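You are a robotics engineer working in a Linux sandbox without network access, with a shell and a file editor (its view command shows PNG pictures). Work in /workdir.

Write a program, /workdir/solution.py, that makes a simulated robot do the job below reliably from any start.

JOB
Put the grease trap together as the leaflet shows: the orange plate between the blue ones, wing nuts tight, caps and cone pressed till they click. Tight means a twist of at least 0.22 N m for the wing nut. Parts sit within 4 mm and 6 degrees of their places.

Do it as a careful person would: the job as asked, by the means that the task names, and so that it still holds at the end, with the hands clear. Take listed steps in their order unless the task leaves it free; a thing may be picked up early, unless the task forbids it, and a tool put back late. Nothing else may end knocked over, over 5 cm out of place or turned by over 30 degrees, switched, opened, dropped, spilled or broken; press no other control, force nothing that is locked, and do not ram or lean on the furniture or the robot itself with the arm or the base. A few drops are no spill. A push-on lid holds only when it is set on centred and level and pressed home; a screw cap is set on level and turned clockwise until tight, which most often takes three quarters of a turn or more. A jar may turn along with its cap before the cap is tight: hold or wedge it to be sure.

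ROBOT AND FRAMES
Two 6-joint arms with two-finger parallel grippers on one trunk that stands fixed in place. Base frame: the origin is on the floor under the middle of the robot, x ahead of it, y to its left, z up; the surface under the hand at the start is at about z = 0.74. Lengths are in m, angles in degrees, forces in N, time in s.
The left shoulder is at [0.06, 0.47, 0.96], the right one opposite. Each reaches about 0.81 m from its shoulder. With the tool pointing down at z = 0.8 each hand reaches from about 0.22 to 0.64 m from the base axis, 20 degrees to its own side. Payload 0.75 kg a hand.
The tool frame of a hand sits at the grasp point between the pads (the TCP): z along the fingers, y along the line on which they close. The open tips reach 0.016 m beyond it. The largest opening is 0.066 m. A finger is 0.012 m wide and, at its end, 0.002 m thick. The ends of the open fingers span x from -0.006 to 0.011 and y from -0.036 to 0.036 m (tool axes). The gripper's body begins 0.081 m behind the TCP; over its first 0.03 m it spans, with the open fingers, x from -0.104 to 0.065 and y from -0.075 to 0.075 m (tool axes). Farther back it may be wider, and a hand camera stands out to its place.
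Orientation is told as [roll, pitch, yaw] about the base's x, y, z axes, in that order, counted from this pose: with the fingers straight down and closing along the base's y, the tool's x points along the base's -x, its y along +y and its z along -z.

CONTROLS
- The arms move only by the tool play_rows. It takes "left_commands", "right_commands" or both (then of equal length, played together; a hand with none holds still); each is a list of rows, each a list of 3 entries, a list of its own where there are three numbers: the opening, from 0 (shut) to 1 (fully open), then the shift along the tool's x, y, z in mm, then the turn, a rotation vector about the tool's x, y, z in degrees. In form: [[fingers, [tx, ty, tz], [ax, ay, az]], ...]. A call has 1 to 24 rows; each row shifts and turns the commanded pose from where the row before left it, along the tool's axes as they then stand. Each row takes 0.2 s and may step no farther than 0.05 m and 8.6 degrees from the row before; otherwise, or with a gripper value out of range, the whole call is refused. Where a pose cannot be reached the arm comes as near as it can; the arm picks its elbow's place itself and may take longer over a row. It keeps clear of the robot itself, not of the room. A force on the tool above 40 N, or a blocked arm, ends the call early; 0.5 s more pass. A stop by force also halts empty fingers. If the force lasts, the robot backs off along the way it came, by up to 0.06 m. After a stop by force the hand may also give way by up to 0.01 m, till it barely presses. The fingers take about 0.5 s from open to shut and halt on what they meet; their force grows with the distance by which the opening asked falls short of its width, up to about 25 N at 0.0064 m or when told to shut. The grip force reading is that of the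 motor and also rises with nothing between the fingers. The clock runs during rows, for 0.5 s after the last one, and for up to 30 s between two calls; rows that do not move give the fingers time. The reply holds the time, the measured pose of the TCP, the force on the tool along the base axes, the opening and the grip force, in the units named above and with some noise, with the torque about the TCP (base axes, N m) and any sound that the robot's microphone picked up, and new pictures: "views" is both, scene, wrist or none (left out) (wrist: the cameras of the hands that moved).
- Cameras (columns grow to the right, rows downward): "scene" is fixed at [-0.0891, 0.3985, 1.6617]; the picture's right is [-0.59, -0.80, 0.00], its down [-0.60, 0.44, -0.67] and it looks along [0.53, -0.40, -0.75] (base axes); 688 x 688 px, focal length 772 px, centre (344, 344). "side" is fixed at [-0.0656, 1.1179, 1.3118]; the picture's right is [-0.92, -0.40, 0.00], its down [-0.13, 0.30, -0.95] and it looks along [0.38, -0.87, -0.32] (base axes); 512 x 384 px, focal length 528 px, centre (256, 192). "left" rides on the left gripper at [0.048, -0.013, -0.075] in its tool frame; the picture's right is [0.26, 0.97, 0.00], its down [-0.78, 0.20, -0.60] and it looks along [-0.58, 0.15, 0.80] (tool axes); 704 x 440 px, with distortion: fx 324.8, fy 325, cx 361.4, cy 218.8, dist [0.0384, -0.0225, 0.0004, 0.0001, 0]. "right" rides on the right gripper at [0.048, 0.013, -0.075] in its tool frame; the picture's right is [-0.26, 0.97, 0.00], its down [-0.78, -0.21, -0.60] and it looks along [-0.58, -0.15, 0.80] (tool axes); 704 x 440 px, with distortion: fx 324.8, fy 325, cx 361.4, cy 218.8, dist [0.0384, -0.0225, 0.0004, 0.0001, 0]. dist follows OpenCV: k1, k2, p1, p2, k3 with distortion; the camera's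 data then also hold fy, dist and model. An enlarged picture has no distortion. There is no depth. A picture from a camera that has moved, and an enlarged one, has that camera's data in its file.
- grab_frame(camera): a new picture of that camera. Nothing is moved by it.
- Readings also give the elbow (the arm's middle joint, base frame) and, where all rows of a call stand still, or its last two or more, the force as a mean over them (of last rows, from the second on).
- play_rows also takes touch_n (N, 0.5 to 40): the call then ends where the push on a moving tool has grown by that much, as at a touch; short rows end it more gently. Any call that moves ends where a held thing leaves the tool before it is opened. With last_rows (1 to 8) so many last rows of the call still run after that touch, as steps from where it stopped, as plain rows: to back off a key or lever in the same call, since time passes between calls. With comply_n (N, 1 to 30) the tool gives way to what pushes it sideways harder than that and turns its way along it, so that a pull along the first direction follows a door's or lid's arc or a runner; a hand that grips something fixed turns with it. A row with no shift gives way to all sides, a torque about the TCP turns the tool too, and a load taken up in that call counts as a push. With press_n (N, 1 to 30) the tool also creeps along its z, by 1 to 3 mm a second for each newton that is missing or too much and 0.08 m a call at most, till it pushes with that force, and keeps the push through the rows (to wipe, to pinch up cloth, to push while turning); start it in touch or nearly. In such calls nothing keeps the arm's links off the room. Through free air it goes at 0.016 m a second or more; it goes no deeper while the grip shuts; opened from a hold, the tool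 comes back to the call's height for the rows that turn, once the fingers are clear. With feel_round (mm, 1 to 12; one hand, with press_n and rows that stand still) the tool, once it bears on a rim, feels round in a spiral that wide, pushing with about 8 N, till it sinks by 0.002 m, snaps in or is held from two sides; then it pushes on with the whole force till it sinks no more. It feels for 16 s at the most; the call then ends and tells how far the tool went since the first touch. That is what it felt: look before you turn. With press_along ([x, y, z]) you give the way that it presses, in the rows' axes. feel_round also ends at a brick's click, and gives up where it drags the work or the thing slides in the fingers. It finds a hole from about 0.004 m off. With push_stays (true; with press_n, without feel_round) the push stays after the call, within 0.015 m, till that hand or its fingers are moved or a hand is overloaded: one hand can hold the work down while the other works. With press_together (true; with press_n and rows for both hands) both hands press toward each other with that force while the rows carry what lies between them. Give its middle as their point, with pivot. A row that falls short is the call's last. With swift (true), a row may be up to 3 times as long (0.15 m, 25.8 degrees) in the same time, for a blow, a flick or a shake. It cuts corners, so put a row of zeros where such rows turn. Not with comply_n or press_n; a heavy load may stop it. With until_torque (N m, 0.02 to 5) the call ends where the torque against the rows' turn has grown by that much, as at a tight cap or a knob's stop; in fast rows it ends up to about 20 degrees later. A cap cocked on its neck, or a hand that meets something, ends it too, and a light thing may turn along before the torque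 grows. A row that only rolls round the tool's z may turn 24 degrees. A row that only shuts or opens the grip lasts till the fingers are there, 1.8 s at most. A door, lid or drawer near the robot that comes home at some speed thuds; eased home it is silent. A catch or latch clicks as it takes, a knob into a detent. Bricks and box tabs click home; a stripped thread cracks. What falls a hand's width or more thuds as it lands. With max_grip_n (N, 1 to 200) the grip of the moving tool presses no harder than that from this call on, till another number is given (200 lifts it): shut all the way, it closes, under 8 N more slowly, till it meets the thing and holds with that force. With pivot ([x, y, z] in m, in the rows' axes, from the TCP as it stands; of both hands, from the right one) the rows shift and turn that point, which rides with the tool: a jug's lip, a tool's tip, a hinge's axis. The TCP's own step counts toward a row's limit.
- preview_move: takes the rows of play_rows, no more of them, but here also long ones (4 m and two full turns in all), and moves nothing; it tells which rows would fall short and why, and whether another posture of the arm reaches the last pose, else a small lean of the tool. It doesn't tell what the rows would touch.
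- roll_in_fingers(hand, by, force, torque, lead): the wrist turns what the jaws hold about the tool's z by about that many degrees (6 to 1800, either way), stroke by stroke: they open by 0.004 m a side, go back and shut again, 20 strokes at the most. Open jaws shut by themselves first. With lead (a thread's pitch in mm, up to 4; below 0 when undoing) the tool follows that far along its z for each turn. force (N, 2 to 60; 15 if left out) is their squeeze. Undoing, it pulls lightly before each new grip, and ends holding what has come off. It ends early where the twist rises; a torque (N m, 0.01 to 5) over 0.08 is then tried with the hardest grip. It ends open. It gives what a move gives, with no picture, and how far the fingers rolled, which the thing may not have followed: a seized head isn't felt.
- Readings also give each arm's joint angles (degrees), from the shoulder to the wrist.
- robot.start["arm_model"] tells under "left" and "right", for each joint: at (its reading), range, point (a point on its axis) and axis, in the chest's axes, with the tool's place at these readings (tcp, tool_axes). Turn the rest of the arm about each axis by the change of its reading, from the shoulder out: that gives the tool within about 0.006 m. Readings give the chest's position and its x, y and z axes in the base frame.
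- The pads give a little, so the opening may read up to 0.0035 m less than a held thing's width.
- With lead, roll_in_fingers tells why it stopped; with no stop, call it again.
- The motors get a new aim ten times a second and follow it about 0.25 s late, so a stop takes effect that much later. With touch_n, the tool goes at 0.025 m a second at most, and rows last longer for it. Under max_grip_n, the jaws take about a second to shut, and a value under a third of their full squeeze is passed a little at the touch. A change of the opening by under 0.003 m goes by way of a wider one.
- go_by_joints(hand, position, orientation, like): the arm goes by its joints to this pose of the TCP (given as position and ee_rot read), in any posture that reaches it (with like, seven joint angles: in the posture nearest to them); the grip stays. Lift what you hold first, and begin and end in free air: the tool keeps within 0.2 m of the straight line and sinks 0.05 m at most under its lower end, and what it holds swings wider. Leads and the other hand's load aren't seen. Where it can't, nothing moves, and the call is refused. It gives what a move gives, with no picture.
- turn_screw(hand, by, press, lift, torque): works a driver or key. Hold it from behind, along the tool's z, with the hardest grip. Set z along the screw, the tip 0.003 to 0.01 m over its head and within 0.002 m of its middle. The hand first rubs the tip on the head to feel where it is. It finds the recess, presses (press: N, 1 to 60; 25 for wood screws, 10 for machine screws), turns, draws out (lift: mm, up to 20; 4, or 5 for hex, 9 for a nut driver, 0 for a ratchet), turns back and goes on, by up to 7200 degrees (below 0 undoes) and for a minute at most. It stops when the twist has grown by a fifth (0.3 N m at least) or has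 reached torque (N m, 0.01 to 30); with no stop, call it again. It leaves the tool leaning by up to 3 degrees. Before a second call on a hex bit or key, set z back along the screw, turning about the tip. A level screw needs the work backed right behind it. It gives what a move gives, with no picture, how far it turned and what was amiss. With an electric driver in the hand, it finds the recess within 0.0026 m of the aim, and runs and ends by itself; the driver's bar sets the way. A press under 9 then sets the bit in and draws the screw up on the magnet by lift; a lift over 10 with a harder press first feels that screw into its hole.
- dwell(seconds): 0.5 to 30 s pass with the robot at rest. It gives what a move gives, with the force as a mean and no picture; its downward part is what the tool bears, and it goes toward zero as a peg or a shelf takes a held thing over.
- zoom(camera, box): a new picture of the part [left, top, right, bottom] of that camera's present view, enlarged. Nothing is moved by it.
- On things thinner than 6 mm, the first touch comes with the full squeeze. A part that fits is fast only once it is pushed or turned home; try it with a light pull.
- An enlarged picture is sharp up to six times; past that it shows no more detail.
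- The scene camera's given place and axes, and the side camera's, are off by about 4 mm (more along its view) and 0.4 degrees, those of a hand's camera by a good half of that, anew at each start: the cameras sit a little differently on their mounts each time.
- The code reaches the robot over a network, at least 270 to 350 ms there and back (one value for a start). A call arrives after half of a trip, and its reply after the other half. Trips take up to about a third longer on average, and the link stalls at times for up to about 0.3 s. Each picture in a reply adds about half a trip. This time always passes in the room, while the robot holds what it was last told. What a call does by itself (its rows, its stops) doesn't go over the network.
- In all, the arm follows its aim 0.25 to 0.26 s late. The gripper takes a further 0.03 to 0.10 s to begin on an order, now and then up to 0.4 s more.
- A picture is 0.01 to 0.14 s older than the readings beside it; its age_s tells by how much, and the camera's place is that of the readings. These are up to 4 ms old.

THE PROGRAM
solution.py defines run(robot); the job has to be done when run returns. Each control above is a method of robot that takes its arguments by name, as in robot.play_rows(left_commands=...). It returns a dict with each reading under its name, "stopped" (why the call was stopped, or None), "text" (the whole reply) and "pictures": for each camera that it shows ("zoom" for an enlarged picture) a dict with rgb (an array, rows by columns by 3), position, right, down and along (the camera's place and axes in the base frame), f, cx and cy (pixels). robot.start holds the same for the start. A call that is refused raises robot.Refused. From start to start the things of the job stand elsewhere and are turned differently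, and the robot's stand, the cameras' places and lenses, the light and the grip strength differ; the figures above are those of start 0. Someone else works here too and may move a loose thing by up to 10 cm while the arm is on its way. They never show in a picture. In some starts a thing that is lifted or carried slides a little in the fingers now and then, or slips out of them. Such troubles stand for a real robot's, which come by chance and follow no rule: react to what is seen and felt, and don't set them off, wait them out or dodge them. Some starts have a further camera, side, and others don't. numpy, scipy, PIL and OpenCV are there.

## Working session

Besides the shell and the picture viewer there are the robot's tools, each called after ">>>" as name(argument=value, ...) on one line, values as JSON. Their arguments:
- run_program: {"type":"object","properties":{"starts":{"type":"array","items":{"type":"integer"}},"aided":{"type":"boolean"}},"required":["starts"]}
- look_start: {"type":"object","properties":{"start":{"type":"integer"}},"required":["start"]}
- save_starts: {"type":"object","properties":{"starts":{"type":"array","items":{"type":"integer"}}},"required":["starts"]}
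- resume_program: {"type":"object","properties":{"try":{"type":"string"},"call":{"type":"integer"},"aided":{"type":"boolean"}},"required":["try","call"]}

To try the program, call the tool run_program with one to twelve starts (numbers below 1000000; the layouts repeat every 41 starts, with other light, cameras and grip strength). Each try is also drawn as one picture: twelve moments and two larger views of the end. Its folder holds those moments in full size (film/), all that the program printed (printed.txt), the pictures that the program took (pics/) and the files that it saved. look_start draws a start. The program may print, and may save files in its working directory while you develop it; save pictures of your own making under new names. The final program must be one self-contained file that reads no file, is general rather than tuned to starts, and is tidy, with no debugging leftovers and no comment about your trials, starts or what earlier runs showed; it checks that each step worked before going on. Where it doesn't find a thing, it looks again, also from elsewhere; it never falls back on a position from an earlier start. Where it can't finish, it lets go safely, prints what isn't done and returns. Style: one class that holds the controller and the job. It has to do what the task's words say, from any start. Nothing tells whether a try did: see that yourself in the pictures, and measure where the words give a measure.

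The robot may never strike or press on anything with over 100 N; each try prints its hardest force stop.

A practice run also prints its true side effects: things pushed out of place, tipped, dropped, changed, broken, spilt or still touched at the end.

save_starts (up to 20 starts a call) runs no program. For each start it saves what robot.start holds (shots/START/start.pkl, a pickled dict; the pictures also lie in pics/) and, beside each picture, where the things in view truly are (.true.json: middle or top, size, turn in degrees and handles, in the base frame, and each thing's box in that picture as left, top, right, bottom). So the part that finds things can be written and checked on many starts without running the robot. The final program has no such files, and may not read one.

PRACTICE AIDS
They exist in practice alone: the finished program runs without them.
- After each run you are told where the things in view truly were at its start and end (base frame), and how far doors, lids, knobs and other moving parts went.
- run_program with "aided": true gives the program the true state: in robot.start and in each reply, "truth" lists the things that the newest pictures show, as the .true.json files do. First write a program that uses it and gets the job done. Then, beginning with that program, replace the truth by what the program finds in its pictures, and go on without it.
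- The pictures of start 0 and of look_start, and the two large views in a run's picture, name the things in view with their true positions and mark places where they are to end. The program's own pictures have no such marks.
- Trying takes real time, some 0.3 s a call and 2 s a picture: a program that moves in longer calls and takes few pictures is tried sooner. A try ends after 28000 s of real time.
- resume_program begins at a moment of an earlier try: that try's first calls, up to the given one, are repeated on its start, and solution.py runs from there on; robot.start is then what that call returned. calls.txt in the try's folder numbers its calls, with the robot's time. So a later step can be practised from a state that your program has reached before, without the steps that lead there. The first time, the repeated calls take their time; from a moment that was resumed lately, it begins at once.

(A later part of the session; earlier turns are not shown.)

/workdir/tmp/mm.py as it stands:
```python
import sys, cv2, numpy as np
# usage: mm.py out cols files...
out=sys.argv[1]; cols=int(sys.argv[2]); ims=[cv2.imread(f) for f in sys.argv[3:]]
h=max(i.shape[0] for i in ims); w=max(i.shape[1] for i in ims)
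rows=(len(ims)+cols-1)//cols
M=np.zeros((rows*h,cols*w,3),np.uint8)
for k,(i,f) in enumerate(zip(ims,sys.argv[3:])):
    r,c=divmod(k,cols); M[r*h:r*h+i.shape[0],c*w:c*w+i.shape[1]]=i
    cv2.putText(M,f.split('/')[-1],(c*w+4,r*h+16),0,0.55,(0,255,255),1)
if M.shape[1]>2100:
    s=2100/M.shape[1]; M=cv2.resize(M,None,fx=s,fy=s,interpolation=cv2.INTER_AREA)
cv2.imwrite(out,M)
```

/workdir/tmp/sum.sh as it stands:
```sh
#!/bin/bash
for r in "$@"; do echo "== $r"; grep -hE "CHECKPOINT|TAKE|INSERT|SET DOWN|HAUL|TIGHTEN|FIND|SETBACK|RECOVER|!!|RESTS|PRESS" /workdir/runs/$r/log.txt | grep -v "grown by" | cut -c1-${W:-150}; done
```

```bash
cd /workdir && awk '/TAKE pipe/{f=1} /TAKE cap right tilt 0/{f=0} f' runs/037_start68/log.txt | cut -c1-190
```

```text
[355 t617 r1033] TAKE pipe left tilt 28 cost 4.8
[357 t626 r1046]  drive l 32 to [0.48 0.26 0.88] miss [-0.27 -0.93  3.76] [-0.1 -0.5 -0.7] F [0.3 0.3 2.7] op 65.5 {'rest': 2}
[358 t626 r1049] picture v070_left.jpg
[358 t626 r1049]    tank       ok  m0.67 n48 s5 step [1.89 0.71 1.46] [-0.45 -0.06  0.08] 
[358 t626 r1049]    lid        BAD m0.81 n24 s5 step [-1.34  0.09 -3.42] [ 0.25  0.06 -0.08] 
[358 t626 r1049]    rack       ok  m0.77 n695 s5 step [-0.16 -1.77 -0.17] [ 0.18 -0.02 -0.18] 
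[358 t626 r1050]    pipe       ok  m0.67 n234 s4 step [ 0.15  0.22 -0.65] [0.12 0.01 0.58] 
[359 t628 r1052]  drive l  4 to [0.48 0.26 0.85] miss [ 0.18 -0.42  1.1 ] [-0.4 -0.1  0.2] F [0.6 0.6 2.7] op 49.7 
[360 t630 r1054]  drive l  2 to [0.48 0.26 0.83] miss [-0.27  0.66 -0.69] [0.1 0.2 0.1] F [-2.6  1.   2.1] op 49.7 
[361 t632 r1056]  opening 0 [30.5]
[362 t634 r1060]  drive l  4 to [0.49 0.26 0.86] miss [ 0.11 -0.13 -1.45] [ 0.2 -0.3 -0.3] F [ 2.3 -1.4 -5.4] op 30.5 {'rest': 2}
[363 t634 r1063] picture v071_left.jpg
[363 t634 r1063]    tank       ok  m0.72 n38 s1 step [ 0.62 -0.45  0.44] [-0.08 -0.09  0.05] 
[363 t634 r1063]    rack       ok  m0.77 n665 s1 step [-0.07 -0.4  -0.18] [ 0.15  0.02 -0.06] 
[363 t634 r1063]    pipe       ok  m0.54 n278 s1 step [ 0.32 -0.92 -0.32] [ 0.13  0.48 -0.24] 
[363 t634 r1063] INSERT pipe
[365 t642 r1080]  drive l 26 to [ 0.38 -0.07  0.96] miss [ 0.83  0.26 -3.38] [ 0.4 -0.   0.4] F [ 2.  -2.8  2.7] op 30.5 {'rest': 2}
[366 t642 r1082] picture v072_left.jpg
[366 t642 r1082]    lid        ok  m0.74 n163 s1 step [ 1.91 -0.94  1.1 ] [-0.08 -0.17  0.15] 
[366 t642 r1082]    tank       ok  m0.88 n104 s5 step [ 1.92 -0.14 -1.31] [-0.11  0.01  0.03] 
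[366 t642 r1082]    pipe       ok  m0.68 n278 s0 step [-0.03  0.21  0.07] [ 0.16  0.08 -0.24] 
[367 t645 r1089]  drive l  9 to [ 0.38 -0.07  0.87] miss [ 0.25 -0.37 -2.26] [ 0.1  0.4 -0.2] F [ 0.6 -0.8  3. ] op 30.5 
[368 t645 r1092] picture v073_scene.jpg
[368 t645 r1092]    tank       ok  m0.84 n176 s4 step [-0.06 -0.34  0.08] [ 0.07 -0.15  0.13] 
[369 t645 r1096] picture v074_left.jpg
[369 t645 r1096]    tank       ok  m0.68 n126 s9 step [ 1.82 -0.57  0.96] [-0.19  0.07 -0.57] 
[369 t645 r1097]    pipe       ok  m0.69 n280 s0 step [-0.09  0.06  0.04] [-0.06  0.11  0.03] 
[370 t648 r1099]  drive l  1 to [ 0.38 -0.07  0.87] miss [ 0.26  1.29 -2.76] [ 0.3 -0.1  0.2] F [  8.3 -11.2  -3.1] op 30.5 
[371 t649 r1102]  drive l  1 to [ 0.38 -0.07  0.87] miss [ 0.76 -0.45  1.73] [-0.1 -0.4 -0.2] F [-8.2  9.7  0.7] op 30.5 
[372 t650 r1104]  drive l  1 to [ 0.38 -0.07  0.86] miss [0.56 0.55 0.27] [ 0.1 -0.2  0.2] F [ 0.8 -0.4  2.7] op 30.5 
[373 t651 r1106]  drive l  1 to [ 0.38 -0.07  0.86] miss [-0.19 -0.72 -0.2 ] [ 0.1  0.3 -0.1] F [-7.8 10.6  0.2] op 30.5 
[374 t653 r1109]  drive l  1 to [ 0.38 -0.07  0.86] miss [-0.95 -0.22 -2.5 ] [-0.1  0.2 -0.4] F [  9.7 -14.   -3.3] op 30.5 
[375 t654 r1112]  drive l  1 to [ 0.38 -0.07  0.86] miss [0.11 0.04 0.25] [-0.1 -0.   0. ] F [ 3.2 -4.9 -5.4] op 30.5 
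[376 t673 r1159]   !! play_rows None {'the left tool went since the first touch': [-0.0013, 0.0009, -0.0004]}
[376 t673 r1159] PRESS 9 height 21.0 clicked set() [-4.3   6.    7.4  -0.24 -0.34  0.08]
[378 t674 r1167] picture v075_left.jpg
[378 t674 r1167]    pipe       ok  m0.68 n279 s3 step [ 0.08 -0.05  0.27] [ 0.19 -0.18  0.07] 
[378 t674 r1167]    tank       ok  m0.68 n82 s4 step [-0.52  0.03  1.14] [0.15 0.35 0.11] 
[379 t674 r1171] picture v076_scene.jpg
[379 t674 r1171]    tank       ok  m0.85 n178 s3 step [-0.04 -0.07  0.09] [ 0.06 -0.15  0.1 ] 
[380 t674 r1174] picture v077_left.jpg
[380 t674 r1174]    tank       ok  m0.69 n81 s1 step [-0.27  0.08  0.29] [0.07 0.09 0.06] 
[380 t674 r1174]    pipe       ok  m0.68 n278 s2 step [ 0.05 -0.05  0.19] [ 0.11 -0.12  0.1 ] 
[381 t677 r1177]  drive l  2 to [ 0.38 -0.08  0.87] miss [1.16 0.07 2.12] [-0.2 -0.1  0. ] F [  7.4 -10.7  -3. ] op 30.3 {'free': False}
[382 t679 r1180]  drive l  2 to [ 0.38 -0.07  0.87] miss [1.01 1.14 1.84] [ 0.2 -0.2  0.1] F [-8.  10.6  0.6] op 30.3 
[383 t680 r1183]  drive l  1 to [ 0.38 -0.07  0.87] miss [ 1.47 -0.58  1.03] [-0.1 -0.   0.3] F [ 0.3 -1.1  1.5] op 30.3 
[384 t680 r1185] picture v078_scene.jpg
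[384 t680 r1185]    tank       ok  m0.85 n177 s2 step [-0.03 -0.03  0.07] [ 0.08 -0.13  0.06] 
[385 t680 r1188] picture v079_left.jpg
[385 t680 r1188]    tank       ok  m0.69 n146 s20 step [ 2.57 -0.62 -1.68] [-0.61  0.   -0.84] 
[385 t680 r1188]    pipe       ok  m0.61 n276 s0 step [0.02 0.06 0.13] [ 0.06 -0.02  0.14] 
[386 t683 r1191]  drive l  1 to [ 0.38 -0.07  0.87] miss [-0.03  0.26  0.69] [-0.1  0.   0.4] F [ 4.7 -5.6 -3.3] op 30.3 
[387 t684 r1193]  drive l  1 to [ 0.38 -0.07  0.87] miss [-0.28 -1.46  0.97] [-0.4 -0.2 -0.3] F [-3.8  5.3  1.2] op 30.3 
[388 t685 r1195]  drive l  1 to [ 0.38 -0.07  0.86] miss [-0.26  0.06 -1.79] [ 0.2  0.2 -0.2] F [-2.1  3.5  1.5] op 30.3 
[389 t686 r1198]  drive l  1 to [ 0.38 -0.07  0.86] miss [-0.46  1.06 -1.17] [0.2 0.2 0.1] F [  9.8 -13.   -2.8] op 30.3 
[390 t688 r1200]  drive l  1 to [ 0.38 -0.07  0.86] miss [-0.17 -0.67  0.99] [-0.3  0.2  0. ] F [-5.1  6.  -1.3] op 30.3 
[391 t689 r1202]  drive l  1 to [ 0.38 -0.07  0.86] miss [ 0.15 -0.17  0.81] [-0.2 -0.  -0.1] F [ 0.7 -2.3  0.6] op 30.3 
[392 t707 r1246]   !! play_rows None {'the left tool went since the first touch': [-0.0018, 0.0012, -0.0003]}
[392 t707 r1246] PRESS 9 height 20.7 clicked set() [-5.3   5.9   7.7  -0.15 -0.39  0.05]
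[394 t708 r1251] picture v080_left.jpg
[394 t708 r1251]    pipe       ok  m0.72 n278 s2 step [ 0.11 -0.04  0.14] [ 0.08 -0.23  0.1 ] 
[394 t708 r1251]    tank       ok  m0.72 n99 s5 step [ 1.12 -0.38 -0.04] [-0.23  0.05 -0.42] 
[395 t708 r1254] picture v081_scene.jpg
[395 t708 r1254]    tank       ok  m0.85 n179 s2 step [-0.03  0.    0.08] [ 0.06 -0.12  0.08] 
[396 t708 r1257] picture v082_left.jpg
[396 t708 r1258]    tank       ok  m0.73 n96 s2 step [ 0.41 -0.08 -0.16] [-0.1  -0.   -0.13] 
[396 t708 r1258]    pipe       ok  m0.73 n282 s3 step [ 0.14 -0.01  0.13] [ 0.08 -0.23  0.06] 
[397 t711 r1261]  drive l  2 to [ 0.38 -0.07  0.87] miss [ 0.56 -0.25 -0.66] [ 0.1  0.1 -0. ] F [ 1.9 -3.8 -5.4] op 30.0 {'free': False}
[398 t713 r1263]  drive l  1 to [ 0.38 -0.07  0.87] miss [0.21 0.49 1.15] [-0.1 -0.4 -0.2] F [-7.9 10.3 -0.1] op 30.0 
[399 t713 r1265] picture v083_scene.jpg
[399 t713 r1265]    tank       ok  m0.85 n181 s2 step [-0.03 -0.    0.08] [ 0.07 -0.11  0.06] 
[400 t713 r1268] picture v084_left.jpg
[400 t713 r1268]    tank       ok  m0.67 n146 s2 step [ 0.41 -0.3  -0.34] [-0.12  0.04 -0.23] 
[400 t713 r1268]    pipe       ok  m0.65 n284 s1 step [0.1  0.1  0.11] [ 0.05 -0.14  0.07] 
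[401 t715 r1271]  drive l  1 to [ 0.38 -0.07  0.87] miss [-0.51  0.58 -2.23] [0.2 0.3 0.3] F [-5.4  6.4  0.6] op 30.0 
[402 t716 r1273]  drive l  1 to [ 0.38 -0.07  0.87] miss [-0.3  -0.24  1.55] [-0.   0.3  0.2] F [-7.7  8.4 -0.5] op 30.0 
[403 t718 r1276]  drive l  1 to [ 0.38 -0.07  0.86] miss [ 1.25 -1.11  2.61] [-0.4 -0.3  0. ] F [ 0.4 -1.7  2.9] op 30.0 
[404 t719 r1278]  drive l  1 to [ 0.38 -0.07  0.86] miss [-0.   -0.37 -0.12] [-0.2  0.1 -0. ] F [ 1.  -0.2  1.1] op 30.0 
[405 t724 r1291]   !! play_rows stopped in row 4 (left hand): it sank and bears again, or is held from two sides; the commanded pose is now the measured one {'the left tool went since the fi
[405 t724 r1291] PRESS 9 height -0.5 clicked set() [ 5.7  -6.6   4.9   0.42  0.15 -0.15]
[407 t725 r1295] picture v085_left.jpg
[407 t725 r1295]    pipe       ok  m0.94 n73 s3 step [-0.   -0.08 -0.21] [ 0.12  0.09 -0.02] 
[407 t725 r1295]    tank       ok  m0.74 n107 s20 step [ 0.22 -0.16 -2.18] [-0.91 -0.12 -0.02] 
[407 t725 r1295] RESTS 0.8
[408 t727 r1298]  drive l  1 to [ 0.38 -0.07  0.84] miss [-1.19  0.3   1.7 ] [-0.2  0.   0. ] F [-6.3  8.5 -1.6] op 30.0 {'free': False}
[409 t728 r1300]  opening 44.0 [44.4]
[410 t730 r1302]  drive l  3 to [ 0.38 -0.08  0.86] miss [ 0.94  0.47 -0.13] [ 0.1 -0.2 -0.3] F [ 1.1 -2.  -4.8] op 44.4 
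[411 t732 r1304]  drive l  3 to [ 0.38 -0.08  0.89] miss [ 1.26 -0.6   0.46] [-0.2  0.3  0.2] F [ 4.3 -6.5 -3.6] op 65.9 {'rest': 2}
[412 t732 r1306] picture v086_left.jpg
[412 t732 r1306]    tank       ok  m0.66 n299 s5 step [ 2.02 -0.14 -0.86] [-0.33 -0.04 -0.63] 
[412 t732 r1306]    lid        BAD m0.69 n245 s61 step [ 6.25  3.4  -6.34] [0.86 0.02 0.8 ] 
[412 t732 r1306]    pipe       ok  m0.81 n241 s9 step [-1.25  0.38 -0.59] [ 1.47 -0.04  0.01] 
[413 t734 r1308] CHECKPOINT pipe
```

```bash
cd /workdir && python tmp/mm.py tmp/m.png 2 runs/037_start68/v074_left.jpg runs/037_start68/v079_left.jpg runs/037_start68/v073_scene.jpg runs/037_start68/v086_left.jpg; for r in 034_start63 035_start64 035_start65; do W=170 bash tmp/sum.sh $r | grep -A6 "TAKE pipe"| grep -v CHECK; done
```

```text
[323 t651 r969] TAKE pipe right tilt 10 cost 0.8
[333 t680 r999] INSERT pipe
[343 t706 r1036]   !! play_rows stopped in row 4 (right hand): it sank and bears again, or is held from two sides; the commanded pose is now the measured one {'the right 
[343 t706 r1036] PRESS 9 height -0.4 clicked set() [ 5.9   7.4   5.4  -0.16  0.22 -0.04]
[345 t707 r1041] RESTS -1.7
[351 t719 r1055] TAKE cap right tilt 0 cost 0.3
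[21 t60 r104] TAKE pipe right tilt 35 cost 2.0
[32 t92 r132] SET DOWN pipe right [ 0.32 -0.21  0.74]
[45 t123 r174] TAKE cap right tilt 10 cost 0.5
[53 t145 r194] SET DOWN cap right [ 0.32 -0.31  0.74]
[65 t170 r227] TAKE nut in left tilt 10 cost 0.9
[78 t205 r259] SET DOWN nut in left [0.46 0.27 0.74]
[91 t227 r287] TAKE nut out right tilt 0 cost 0.1
--
[368 t708 r888] TAKE pipe right tilt 10 cost 0.8
[379 t738 r918] INSERT pipe
[389 t766 r955]   !! play_rows stopped in row 4 (right hand): it sank and bears again, or is held from two sides; the commanded pose is now the measured one {'the right t
[389 t766 r955] PRESS 9 height -0.6 clicked set() [-0.4  -0.6   2.9   0.03 -0.1   0.02]
[391 t767 r959] RESTS -1.8
[397 t778 r971] TAKE cap right tilt 0 cost 0.4
[75 t189 r257] TAKE pipe left tilt 0 cost 0.0
[85 t221 r281] SET DOWN pipe left [0.41 0.27 0.74]
[97 t240 r306] TAKE cap right tilt 20 cost 0.8
[106 t269 r330] SET DOWN cap right [ 0.57 -0.32  0.74]
[119 t295 r366] TAKE nut in left tilt 42 cost 4.5
[131 t329 r395] SET DOWN nut in left [0.55 0.36 0.74]
[147 t361 r432] TAKE cone right tilt 0 cost 0.0
--
[377 t775 r946] TAKE pipe left tilt 28 cost 5.1
[385 t797 r967] INSERT pipe
[399 t844 r1024]   !! play_rows None {'the left tool went since the first touch': [0.0008, -0.0004, -0.0014]}
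[399 t844 r1024] PRESS 9 height 18.8 clicked set() [ 4.5  -6.2   9.2  -0.14  0.09 -0.03]
[412 t864 r1060]   !! play_rows stopped in row 4 (left hand): it sank and bears again, or is held from two sides; the commanded pose is now the measured one {'the left to
[412 t864 r1060] PRESS 9 height -2.1 clicked set() [ 0.7  -1.4   1.3  -0.01 -0.14  0.04]
[414 t866 r1065] RESTS -1.1
```

View /workdir/tmp/m.png

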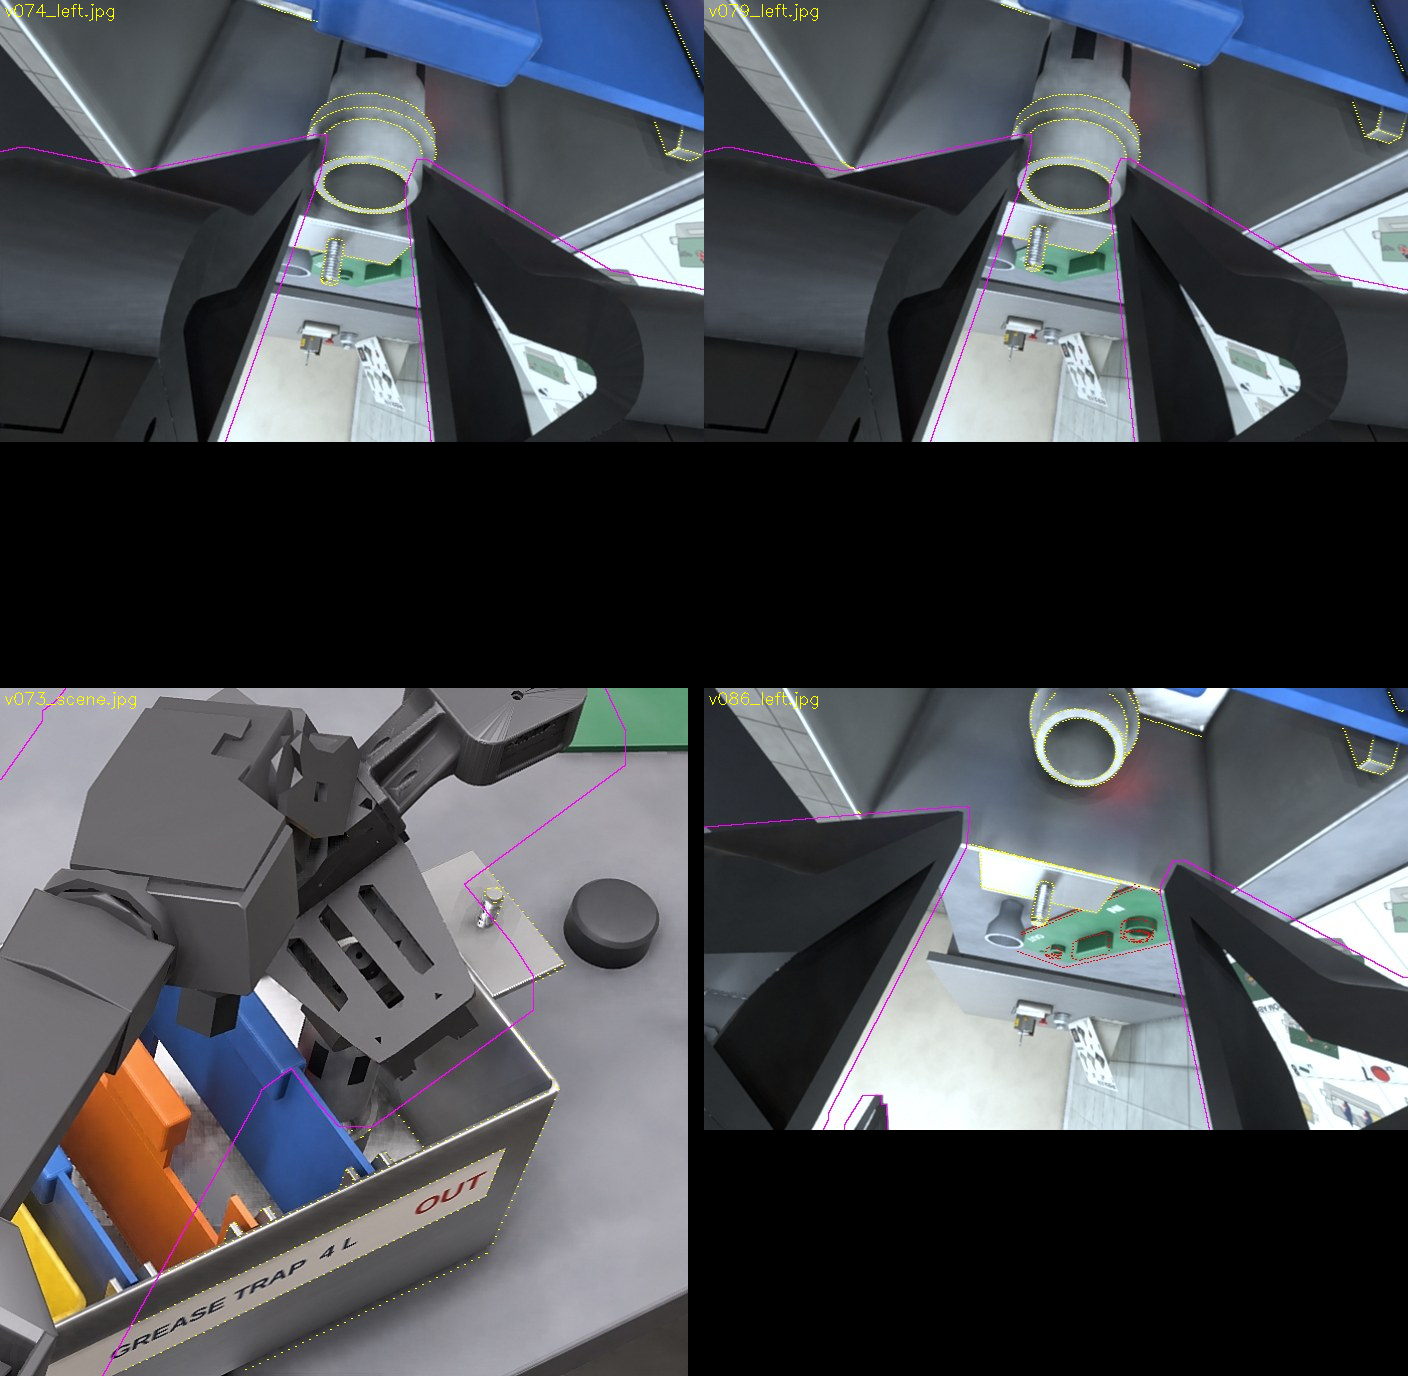

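```bash
cd /workdir && python - <<'E'
import re,collections
C=collections.Counter()
for l in open('tmp/fk0.txt'):
    if 'HAUL' not in l: continue
    post=l.split('@')[1]
    for m in re.finditer(r'(>?)(basket|baffle in|baffle out|weir|pipe|cap|lid|nut in|nut out|cone|vent):([lr])(\d+)',post): C[(m[1]+m[2],m[3],m[4])]+=1
for k in sorted(C): print(k,C[k])
E
cat tmp/fk0.txt | cut -d@ -f1 | cut -c1-150
```

```text
('baffle in', 'l', '10') 12
('baffle in', 'l', '20') 9
('baffle in', 'l', '28') 8
('baffle in', 'l', '35') 10
('baffle in', 'l', '49') 2
('baffle out', 'l', '28') 23
('baffle out', 'l', '35') 15
('baffle out', 'l', '42') 2
('baffle out', 'l', '49') 1
('basket', 'l', '0') 41
('cap', 'r', '0') 37
('cap', 'r', '10') 1
('cap', 'r', '20') 3
('cone', 'r', '35') 38
('cone', 'r', '42') 3
('lid', 'r', '10') 11
('lid', 'r', '20') 29
('lid', 'r', '28') 1
('nut in', 'l', '0') 41
('nut out', 'r', '0') 41
('pipe', 'l', '28') 11
('pipe', 'r', '0') 3
('pipe', 'r', '10') 27
('vent', 'r', '0') 26
('vent', 'r', '10') 6
('vent', 'r', '20') 3
('vent', 'r', '28') 2
('vent', 'r', '35') 4
('weir', 'l', '10') 1
('weir', 'l', '20') 28
('weir', 'l', '28') 7
('weir', 'l', '35') 2
('weir', 'l', '42') 2
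('weir', 'l', '49') 1
1/0 ok t1305 c599 p108 cpu17 >basket:l0 >pipe:r10 >cap:r10 >nut in:l20 >cone:r0 HAUL[0.38 0.02]
0/0 ok t1328 c617 p112 cpu18 >basket:l0 >pipe:r28 >cap:r10 >nut in:l0 >nut out:r20 >cone:r0 HAUL[0.38 0.02]
2/0 ok t1323 c616 p112 cpu18 >basket:l10 >pipe:l49 >cap:r20 >nut in:l20 >nut out:r20 >cone:r0 HAUL[0.39 0.02]
3/0 ok t1300 c598 p108 cpu19 >pipe:r35 >cap:r20 >nut in:l20 >nut out:r10 >cone:r0 HAUL[0.38 0.02]
5/0 ok t1310 c615 p112 cpu15 >basket:l0 >pipe:r10 >cap:r20 >nut in:l0 >cone:r0 >nut out:r0 HAUL[0.38 0.02]
4/0 ok t1426 c662 p120 cpu19 >basket:l0 >pipe:r35 >cap:r10 >nut in:l10 >nut out:r20 >cone:r0 >vent:r0 >nut in:l10 HAUL[0.38 0.02]
6/0 ok t1275 c594 p108 cpu15 >basket:l0 >cap:r20 >nut in:l20 >cone:r0 >nut out:r10 HAUL[0.43 0.02]
7/0 ok t1292 c596 p108 cpu15 >basket:l0 >cap:r10 >nut in:l20 >cone:r0 >nut out:r0 HAUL[0.38 0.02]
8/0 ok t1336 c620 p112 cpu17 >basket:l28 >pipe:r49 >cap:r28 >nut in:l45 >nut out:r10 >cone:r0 HAUL[ 0.43 -0.01]
9/0 ok t1276 c596 p108 cpu20 >basket:l0 >cap:r28 >nut in:l10 >nut out:r0 >cone:r0 HAUL[0.39 0.02]
10/0 ok t1278 c596 p108 cpu14 >cap:r20 >nut in:l0 >nut out:r45 >cone:r0 >vent:r0 HAUL[0.39 0.02]
11/0 ok t1279 c596 p108 cpu22 >basket:l0 >cap:r10 >nut in:l10 >cone:r10 >nut out:r0 HAUL[0.38 0.02]
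12/0 ok t1332 c608 p108 cpu15 >basket:l0 >pipe:r0 >cap:r10 >nut in:l35 >cone:r0 HAUL[0.39 0.02]
13/0 ok t1245 c590 p108 cpu19 >basket:l0 >pipe:r0 >cap:r0 >nut in:r0 >nut in:l0 HAUL[0.36 0.02]
14/0 ok t1364 c637 p116 cpu19 >basket:l0 >pipe:r10 >cap:r20 >nut in:l28 >cone:r0 >vent:r20 >nut out:r0 HAUL[0.38 0.02]
15/0 ok t1296 c599 p108 cpu16 >basket:l0 >cap:r20 >nut in:l10 >nut out:r20 >cone:r0 HAUL[0.38 0.02]
16/0 ok t1298 c600 p108 cpu16 >basket:l0 >pipe:r10 >cap:r10 >nut in:l42 >cone:r10 HAUL[0.39 0.02]
17/0 ok t1354 c623 p112 cpu18 >basket:l0 >pipe:r20 >cap:r28 >nut in:l20 >nut out:r0 >cone:r0 HAUL[0.39 0.02]
18/0 ok t1286 c584 p104 cpu25 >basket:l0 >cap:r28 >nut in:l20 >cone:r0 HAUL[0.38 0.02]
19/0 ok t1288 c612 p112 cpu19 >basket:l10 >cap:r0 >nut in:r10 >nut in:l20 >nut out:r20 >cone:r0 HAUL[0.43 0.02]
20/0 ok t1385 c639 p116 cpu19 >basket:l0 >pipe:r45 >cap:r20 >nut in:l10 >nut out:r45 >cone:r0 >vent:r0 HAUL[0.39 0.02]
21/0 ok t1250 c592 p108 cpu20 >basket:l0 >cap:r20 >nut in:l10 >nut out:r0 >cone:r0 HAUL[0.39 0.02]
22/0 ok t1236 c578 p104 cpu18 >cap:r10 >nut in:l0 >nut out:r0 >cone:r0 HAUL[0.38 0.02]
23/0 ok t1310 c611 p112 cpu18 >pipe:r35 >cap:r10 >nut in:l10 >nut out:r0 >cone:r0 >vent:r10 HAUL[0.38 0.02]
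24/0 ok t1285 c598 p108 cpu21 >basket:l10 >pipe:l0 >cap:r10 >nut in:l45 >cone:r0 HAUL[0.39 0.02]
25/0 ok t1378 c626 p112 cpu17 >pipe:r49 >cap:r20 >nut in:l10 >nut out:r0 >cone:r0 >vent:r0 HAUL[0.38 0.02]
26/0 ok t1383 c629 p112 cpu17 >basket:l0 >pipe:r20 >cap:r10 >nut in:l28 >nut out:r10 >cone:r0 HAUL[0.39 0.01]
27/0 ok t1251 c593 p108 cpu18 >basket:l0 >cap:r20 >nut in:l10 >nut out:r0 >cone:r0 HAUL[0.38 0.02]
28/0 ok t1306 c612 p112 cpu20 >basket:l0 >pipe:r10 >cap:r20 >nut in:l28 >nut out:r0 >cone:r0 HAUL[0.38 0.02]
29/0 ok t1254 c592 p108 cpu21 >basket:l0 >cap:r20 >nut in:l10 >nut out:r0 >cone:r0 HAUL[0.39 0.02]
30/0 ok t1309 c605 p108 cpu22 >basket:l0 >cap:r0 >nut in:l0 >cone:r0 >nut out:r0 HAUL[0.38 0.02]
31/0 ok t1347 c609 p108 cpu21 >basket:l0 >cap:r10 >nut in:l10 >nut out:r0 >cone:r0 HAUL[0.38 0.02]
32/0 ok t1304 c614 p112 cpu15 >basket:l0 >pipe:r10 >cap:r10 >nut in:l10 >nut out:r10 >cone:r0 HAUL[0.39 0.02]
33/0 ok t1312 c615 p112 cpu17 >basket:l0 >pipe:r10 >cap:r20 >nut in:l10 >nut out:r28 >cone:r0 HAUL[0.39 0.02]
34/0 ok t1331 c604 p108 cpu16 >basket:l0 >pipe:r10 >cap:r20 >nut in:l35 >cone:r0 HAUL[0.39 0.02]
35/0 ok t1273 c594 p108 cpu14 >basket:l0 >cap:r0 >nut in:l28 >lid:r0 >nut out:r0 HAUL[0.43 0.02]
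36/0 ok t1273 c588 p104 cpu20 >cap:r35 >nut in:l0 >nut out:r0 >cone:r10 HAUL[0.39 0.02]
37/0 ok t1348 c618 p112 cpu16 >basket:l0 >pipe:r42 >cap:r20 >nut in:l20 >nut out:r20 >cone:r0 HAUL[0.39 0.02]
38/0 ok t1336 c616 p112 cpu15 >basket:l0 >pipe:r28 >cap:r10 >nut in:l20 >nut out:r10 >cone:r0 HAUL[0.39 0.02]
39/0 ok t1306 c598 p108 cpu16 >cap:r0 >nut in:l10 >nut out:r0 >cone:r0 >vent:r0 HAUL[0.38 0.02]
40/0 ok t1245 c593 p108 cpu16 >cap:r20 >nut in:l0 >nut out:r0 >cone:r0 >vent:r0 HAUL[0.39 0.02]
ok 41.0 of 41 mean time 1307.6426829268291
```

```bash
cd /workdir && grep -h "basket  " runs/03[4-7]_start*/log.txt | grep "\]    basket" | cut -c1-120 | awk '{s=$7; sub("s","",s); if (s+0>12) print}' ; python tmp/mm.py tmp/m.png 2 runs/037_start70/v007_scene.jpg runs/037_start70/v018_left.jpg runs/037_start71/v020_left.jpg runs/037_start71/v049_left.jpg; ls tmp/*.py | tr '\n' ' '
```

```text
tmp/c1.py tmp/c2.py tmp/c3.py tmp/c4.py tmp/c5.py tmp/cp.py tmp/crop.py tmp/d1.py tmp/d2.py tmp/d3.py tmp/e1.py tmp/e2.py tmp/e3.py tmp/ed.py tmp/lay.py tmp/lays.py tmp/mm.py tmp/mont.py tmp/p1.py tmp/pf.py tmp/prof.py tmp/prof2.py tmp/prof3.py tmp/prof4.py tmp/prof5.py tmp/solution_v1.py tmp/stats.py tmp/t1.py tmp/t10.py tmp/t11.py tmp/t12.py tmp/t2.py tmp/t23.py tmp/t3.py tmp/t4.py tmp/t5.py tmp/t6.py tmp/t69.py tmp/t69b.py tmp/t7.py tmp/t8.py tmp/t9.py tmp/top.py tmp/truths.py 
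```

View /workdir/tmp/m.png

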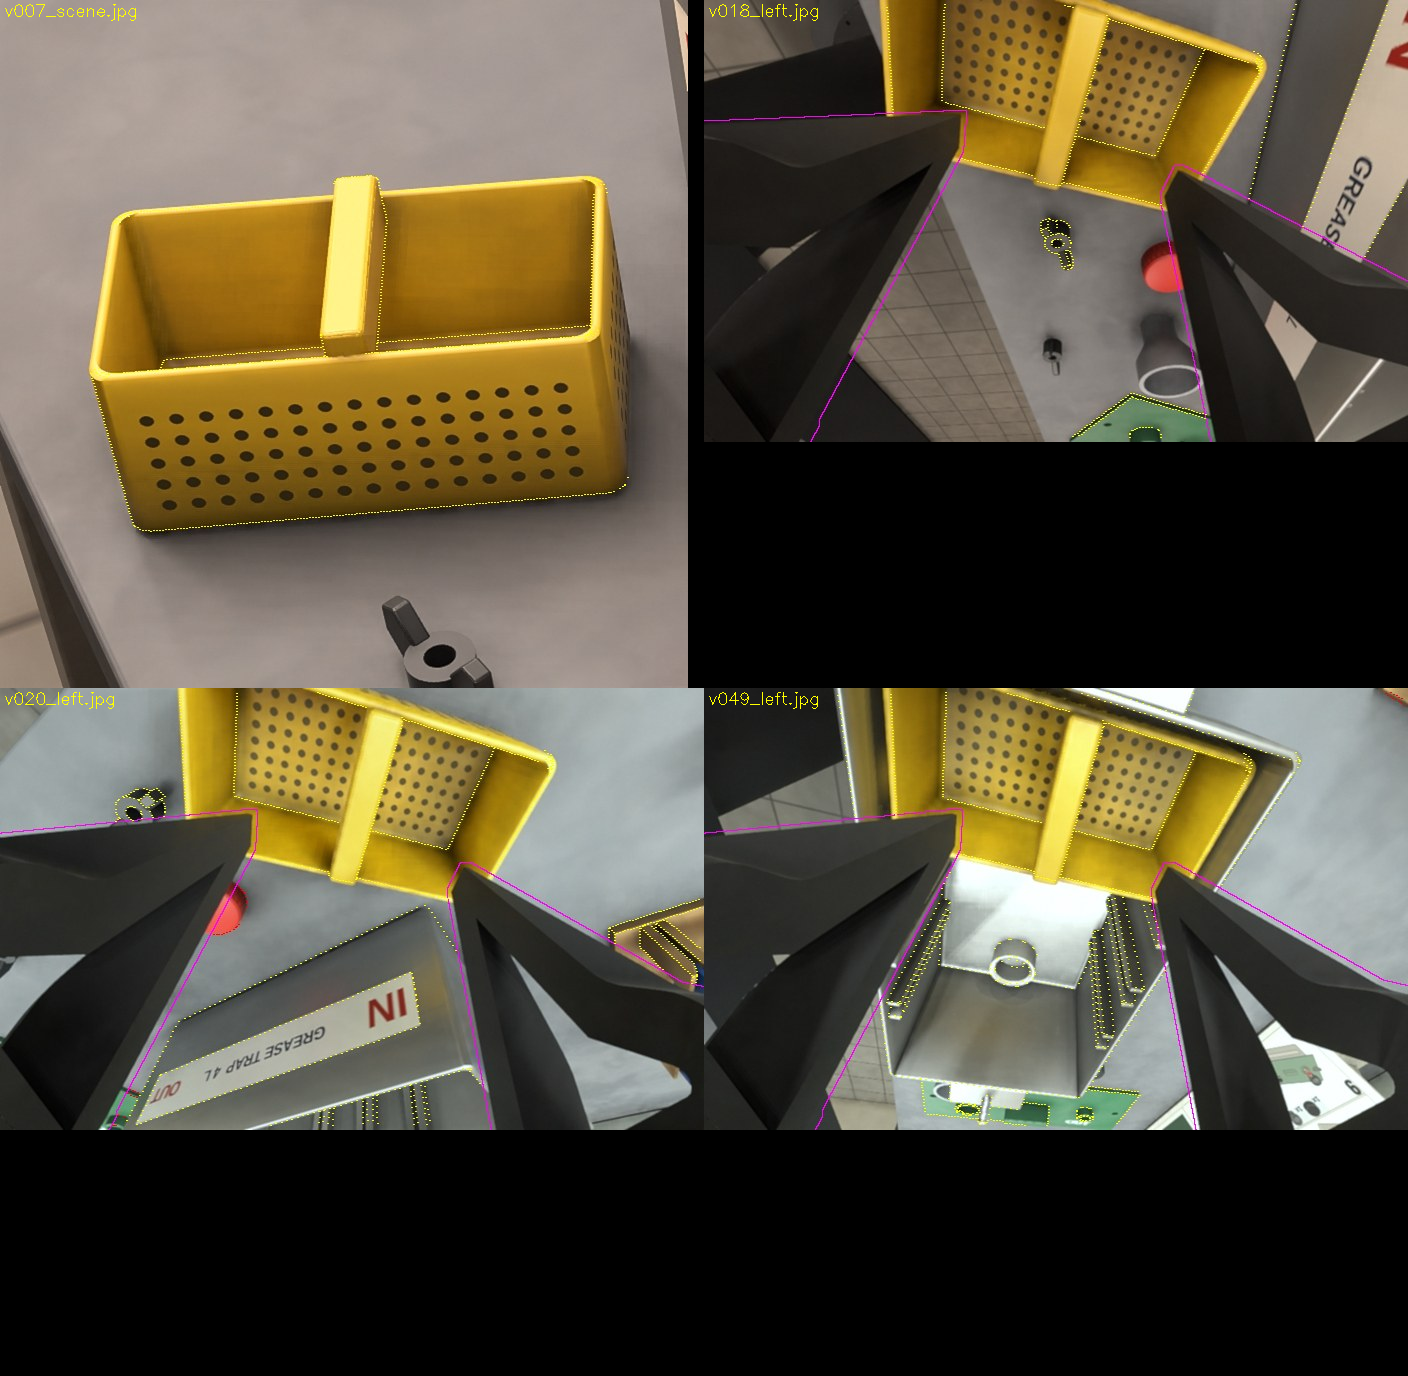

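```bash
cd /workdir && for r in 034_start63 035_start64 035_start65 037_start68 037_start70 037_start71; do echo $r; awk '/picture/{p=$NF} /\]    basket/{ if (match($0,/ s[0-9]+ /)) {s=substr($0,RSTART+2,RLENGTH-3)+0; if (s>12) print p, substr($0,index($0,"basket"))}}' runs/$r/log.txt; done; sed -n 1,60p tmp/c5.py | cut -c1-200
```

```text
034_start63
v040_left.jpg basket     ok  m0.75 n412 s29 step [-0.55  0.69  1.46] [-0.23 -0.19 -0.18] 
035_start64
v007_scene.jpg basket     ok  m0.71 n593 s14 step [ 0.08 -0.25  0.51] [-0.23  0.42  0.05] 
v045_left.jpg basket     ok  m0.72 n411 s13 step [-1.13  1.67  0.9 ] [ 0.17 -0.07 -0.32] 
035_start65
v034_left.jpg basket     ok  m0.71 n392 s17 step [-1.06 -0.57  1.31] [ 0.02 -0.2   0.36] 
037_start68
v007_scene.jpg basket     ok  m0.62 n693 s18 step [-0.08  0.17  2.04] [-0.16 -0.14 -0.02] 
v016_left.jpg basket     ok  m0.71 n437 s28 step [-0.14  0.65  2.95] [-0.    0.94 -0.26] 
v044_scene.jpg basket     ok  m0.86 n114 s26 step [ 1.77 -0.17 -0.11] [-0.49 -0.26 -0.43] 
037_start70
v007_scene.jpg basket     ok  m0.75 n572 s24 step [ 0.01 -0.46  1.7 ] [0.4  0.1  0.04] 
v018_left.jpg basket     ok  m0.75 n413 s29 step [-0.5   0.48 -2.23] [-0.78  0.17  0.15] 
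v021_left.jpg basket     ok  m0.74 n414 s19 step [-2.5   0.65  0.09] [-0.65  0.42  0.26] 
v045_scene.jpg basket     ok  m0.86 n352 s13 step [-1.5   4.97 -7.59] [-0.24  0.4   0.24] 
037_start71
v007_scene.jpg basket     ok  m0.68 n626 s30 step [-0.32  0.36  1.31] [-0.49 -0.26 -0.07] 
v020_left.jpg basket     ok  m0.71 n425 s25 step [-0.69  1.   -1.02] [-0.53 -0.03 -0.16] 
v023_left.jpg basket     ok  m0.73 n422 s15 step [ 0.32 -0.69 -0.22] [-0.62 -0.01 -0.16] 
v049_left.jpg basket     ok  m0.81 n422 s34 step [ 1.84 -1.65 -2.  ] [-1.5  -0.25  0.05] 
from lays import *; import shapes,bundle as B
R=pickle.load(open('/workdir/tmp/c1.pkl','rb')); W=views('018_start1'); L=layout(1); L['rack']=V.frame([.657,.241,.74],V.rz(-90))
FIX=dict(tank=['fx','f0','e0'],lid=['hx','hz'],basket=['hy'],baffle=['hy'],weir=['hy'],pipe=['R'],cap=['r'],vent=['r'],cone=['R'],nut=['r'],rack=['hx'])
def one(name):
    p=shapes.P0[name]; S=shapes.build(V,name,p); obs=[]
    for k,(r,v) in enumerate(zip(R,W)):
        v.pose=r['cam']; Lk=dict(L)
        if k>0: Lk['basket']=V.frame([.441,.197,.74],V.rz(124))
        if k>33: Lk['vent']=V.frame([.481,-.247,.74])
        for n,T in Lk.items():
            if n.split()[0]!=name: continue
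            if np.linalg.norm(T[:3,3]-v.pose[:3,3])>.2+S.radius*1.2: continue
            oth=[(V.shape_of(m),U) for m,U in Lk.items() if m!=n]
            if len(V.contour(v,S,T,oth).at)<60: continue
            o=B.start_obs(v,S,T,V.spread([.004,.004,.001] if name=='basket' and k<6 else .0012,[.3,.3,3] if name=='basket' else [.3,.3,.7]),V.apply(T,S.middle),oth); o['k']=k
            if o['m']>.35: obs.append(o)
    p=B.bundle(name,p,obs,[k for k in p if k not in FIX[name]],iters=4,sig=1.5,reach=10)
    S=shapes.build(V,name,p); obs.sort(key=lambda o:np.linalg.norm(o['view'].pose[:3,3]-o['pivot']))
    montage([draw(o['view'],S,B.pose_of(o),o['others'],col=(255,0,255)) for o in obs[:9]],3,f'/workdir/tmp/b_{name}.png',2112)
    print('   ',[(o['k'],round(o['m'],2)) for o in obs],flush=True)
from multiprocessing import Pool
Pool(2).map(one,sys.argv[1:],1)
```

```bash
cd /workdir; ls; ls src dev tmp | head -100; wc -l src/*.py
```

```text
dev
pics
runs
shots
solution.py
src
start0
tmp
dev:
__pycache__
build.py
bundle.py
devjob.py
exp1.py
fake.py
kin.py
lab.py
lib.py
shapes.py
sol_main.py
tour.py

src:
0_head.py
a_geometry.py
b_arm.py
c_mesh.py
d_parts.py
e_vision.py
e_where.py
f_plan.py
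g_core.py
h_look.py
i_find.py
j_handle.py
k_fit.py
l_job.py
z_run.py

tmp:
__pycache__
b_baffle.png
b_basket.png
b_cap.png
b_cone.png
b_lid.png
b_nut.png
b_pipe.png
b_rack.png
b_tank.png
b_vent.png
b_weir.png
c1.py
c2.py
c3.py
c4.py
c5.py
cp.py
crop.py
d1.py
d2.py
d3.py
e1.py
e2.py
e3.py
ed.py
fake0.txt
fake_n1.txt
fake_n2.txt
fk
fk0.txt
kerr.pkl
kerr2.pkl
lay.py
lays.py
m.jpg
m.png
m1.png
m2.png
mm.py
mont.py
o1
o2
p1.py
pf.py
prof.py
prof2.py
prof3.py
prof4.py
prof5.py
solution_v1.py
src_ctx10a
src_ctx5
src_ctx7a
src_ctx8a
src_ctx9a
stats.py
sum.sh
t1.py
t10.py
t11.py
t12.py
t2.log
t2.py
t23.py
t3.py
t4.py
t5.py
    20 src/0_head.py
   107 src/a_geometry.py
   107 src/b_arm.py
    86 src/c_mesh.py
    72 src/d_parts.py
   205 src/e_vision.py
   189 src/e_where.py
   475 src/f_plan.py
   281 src/g_core.py
   104 src/h_look.py
   175 src/i_find.py
   164 src/j_handle.py
   218 src/k_fit.py
   124 src/l_job.py
     2 src/z_run.py
  2329 total
```

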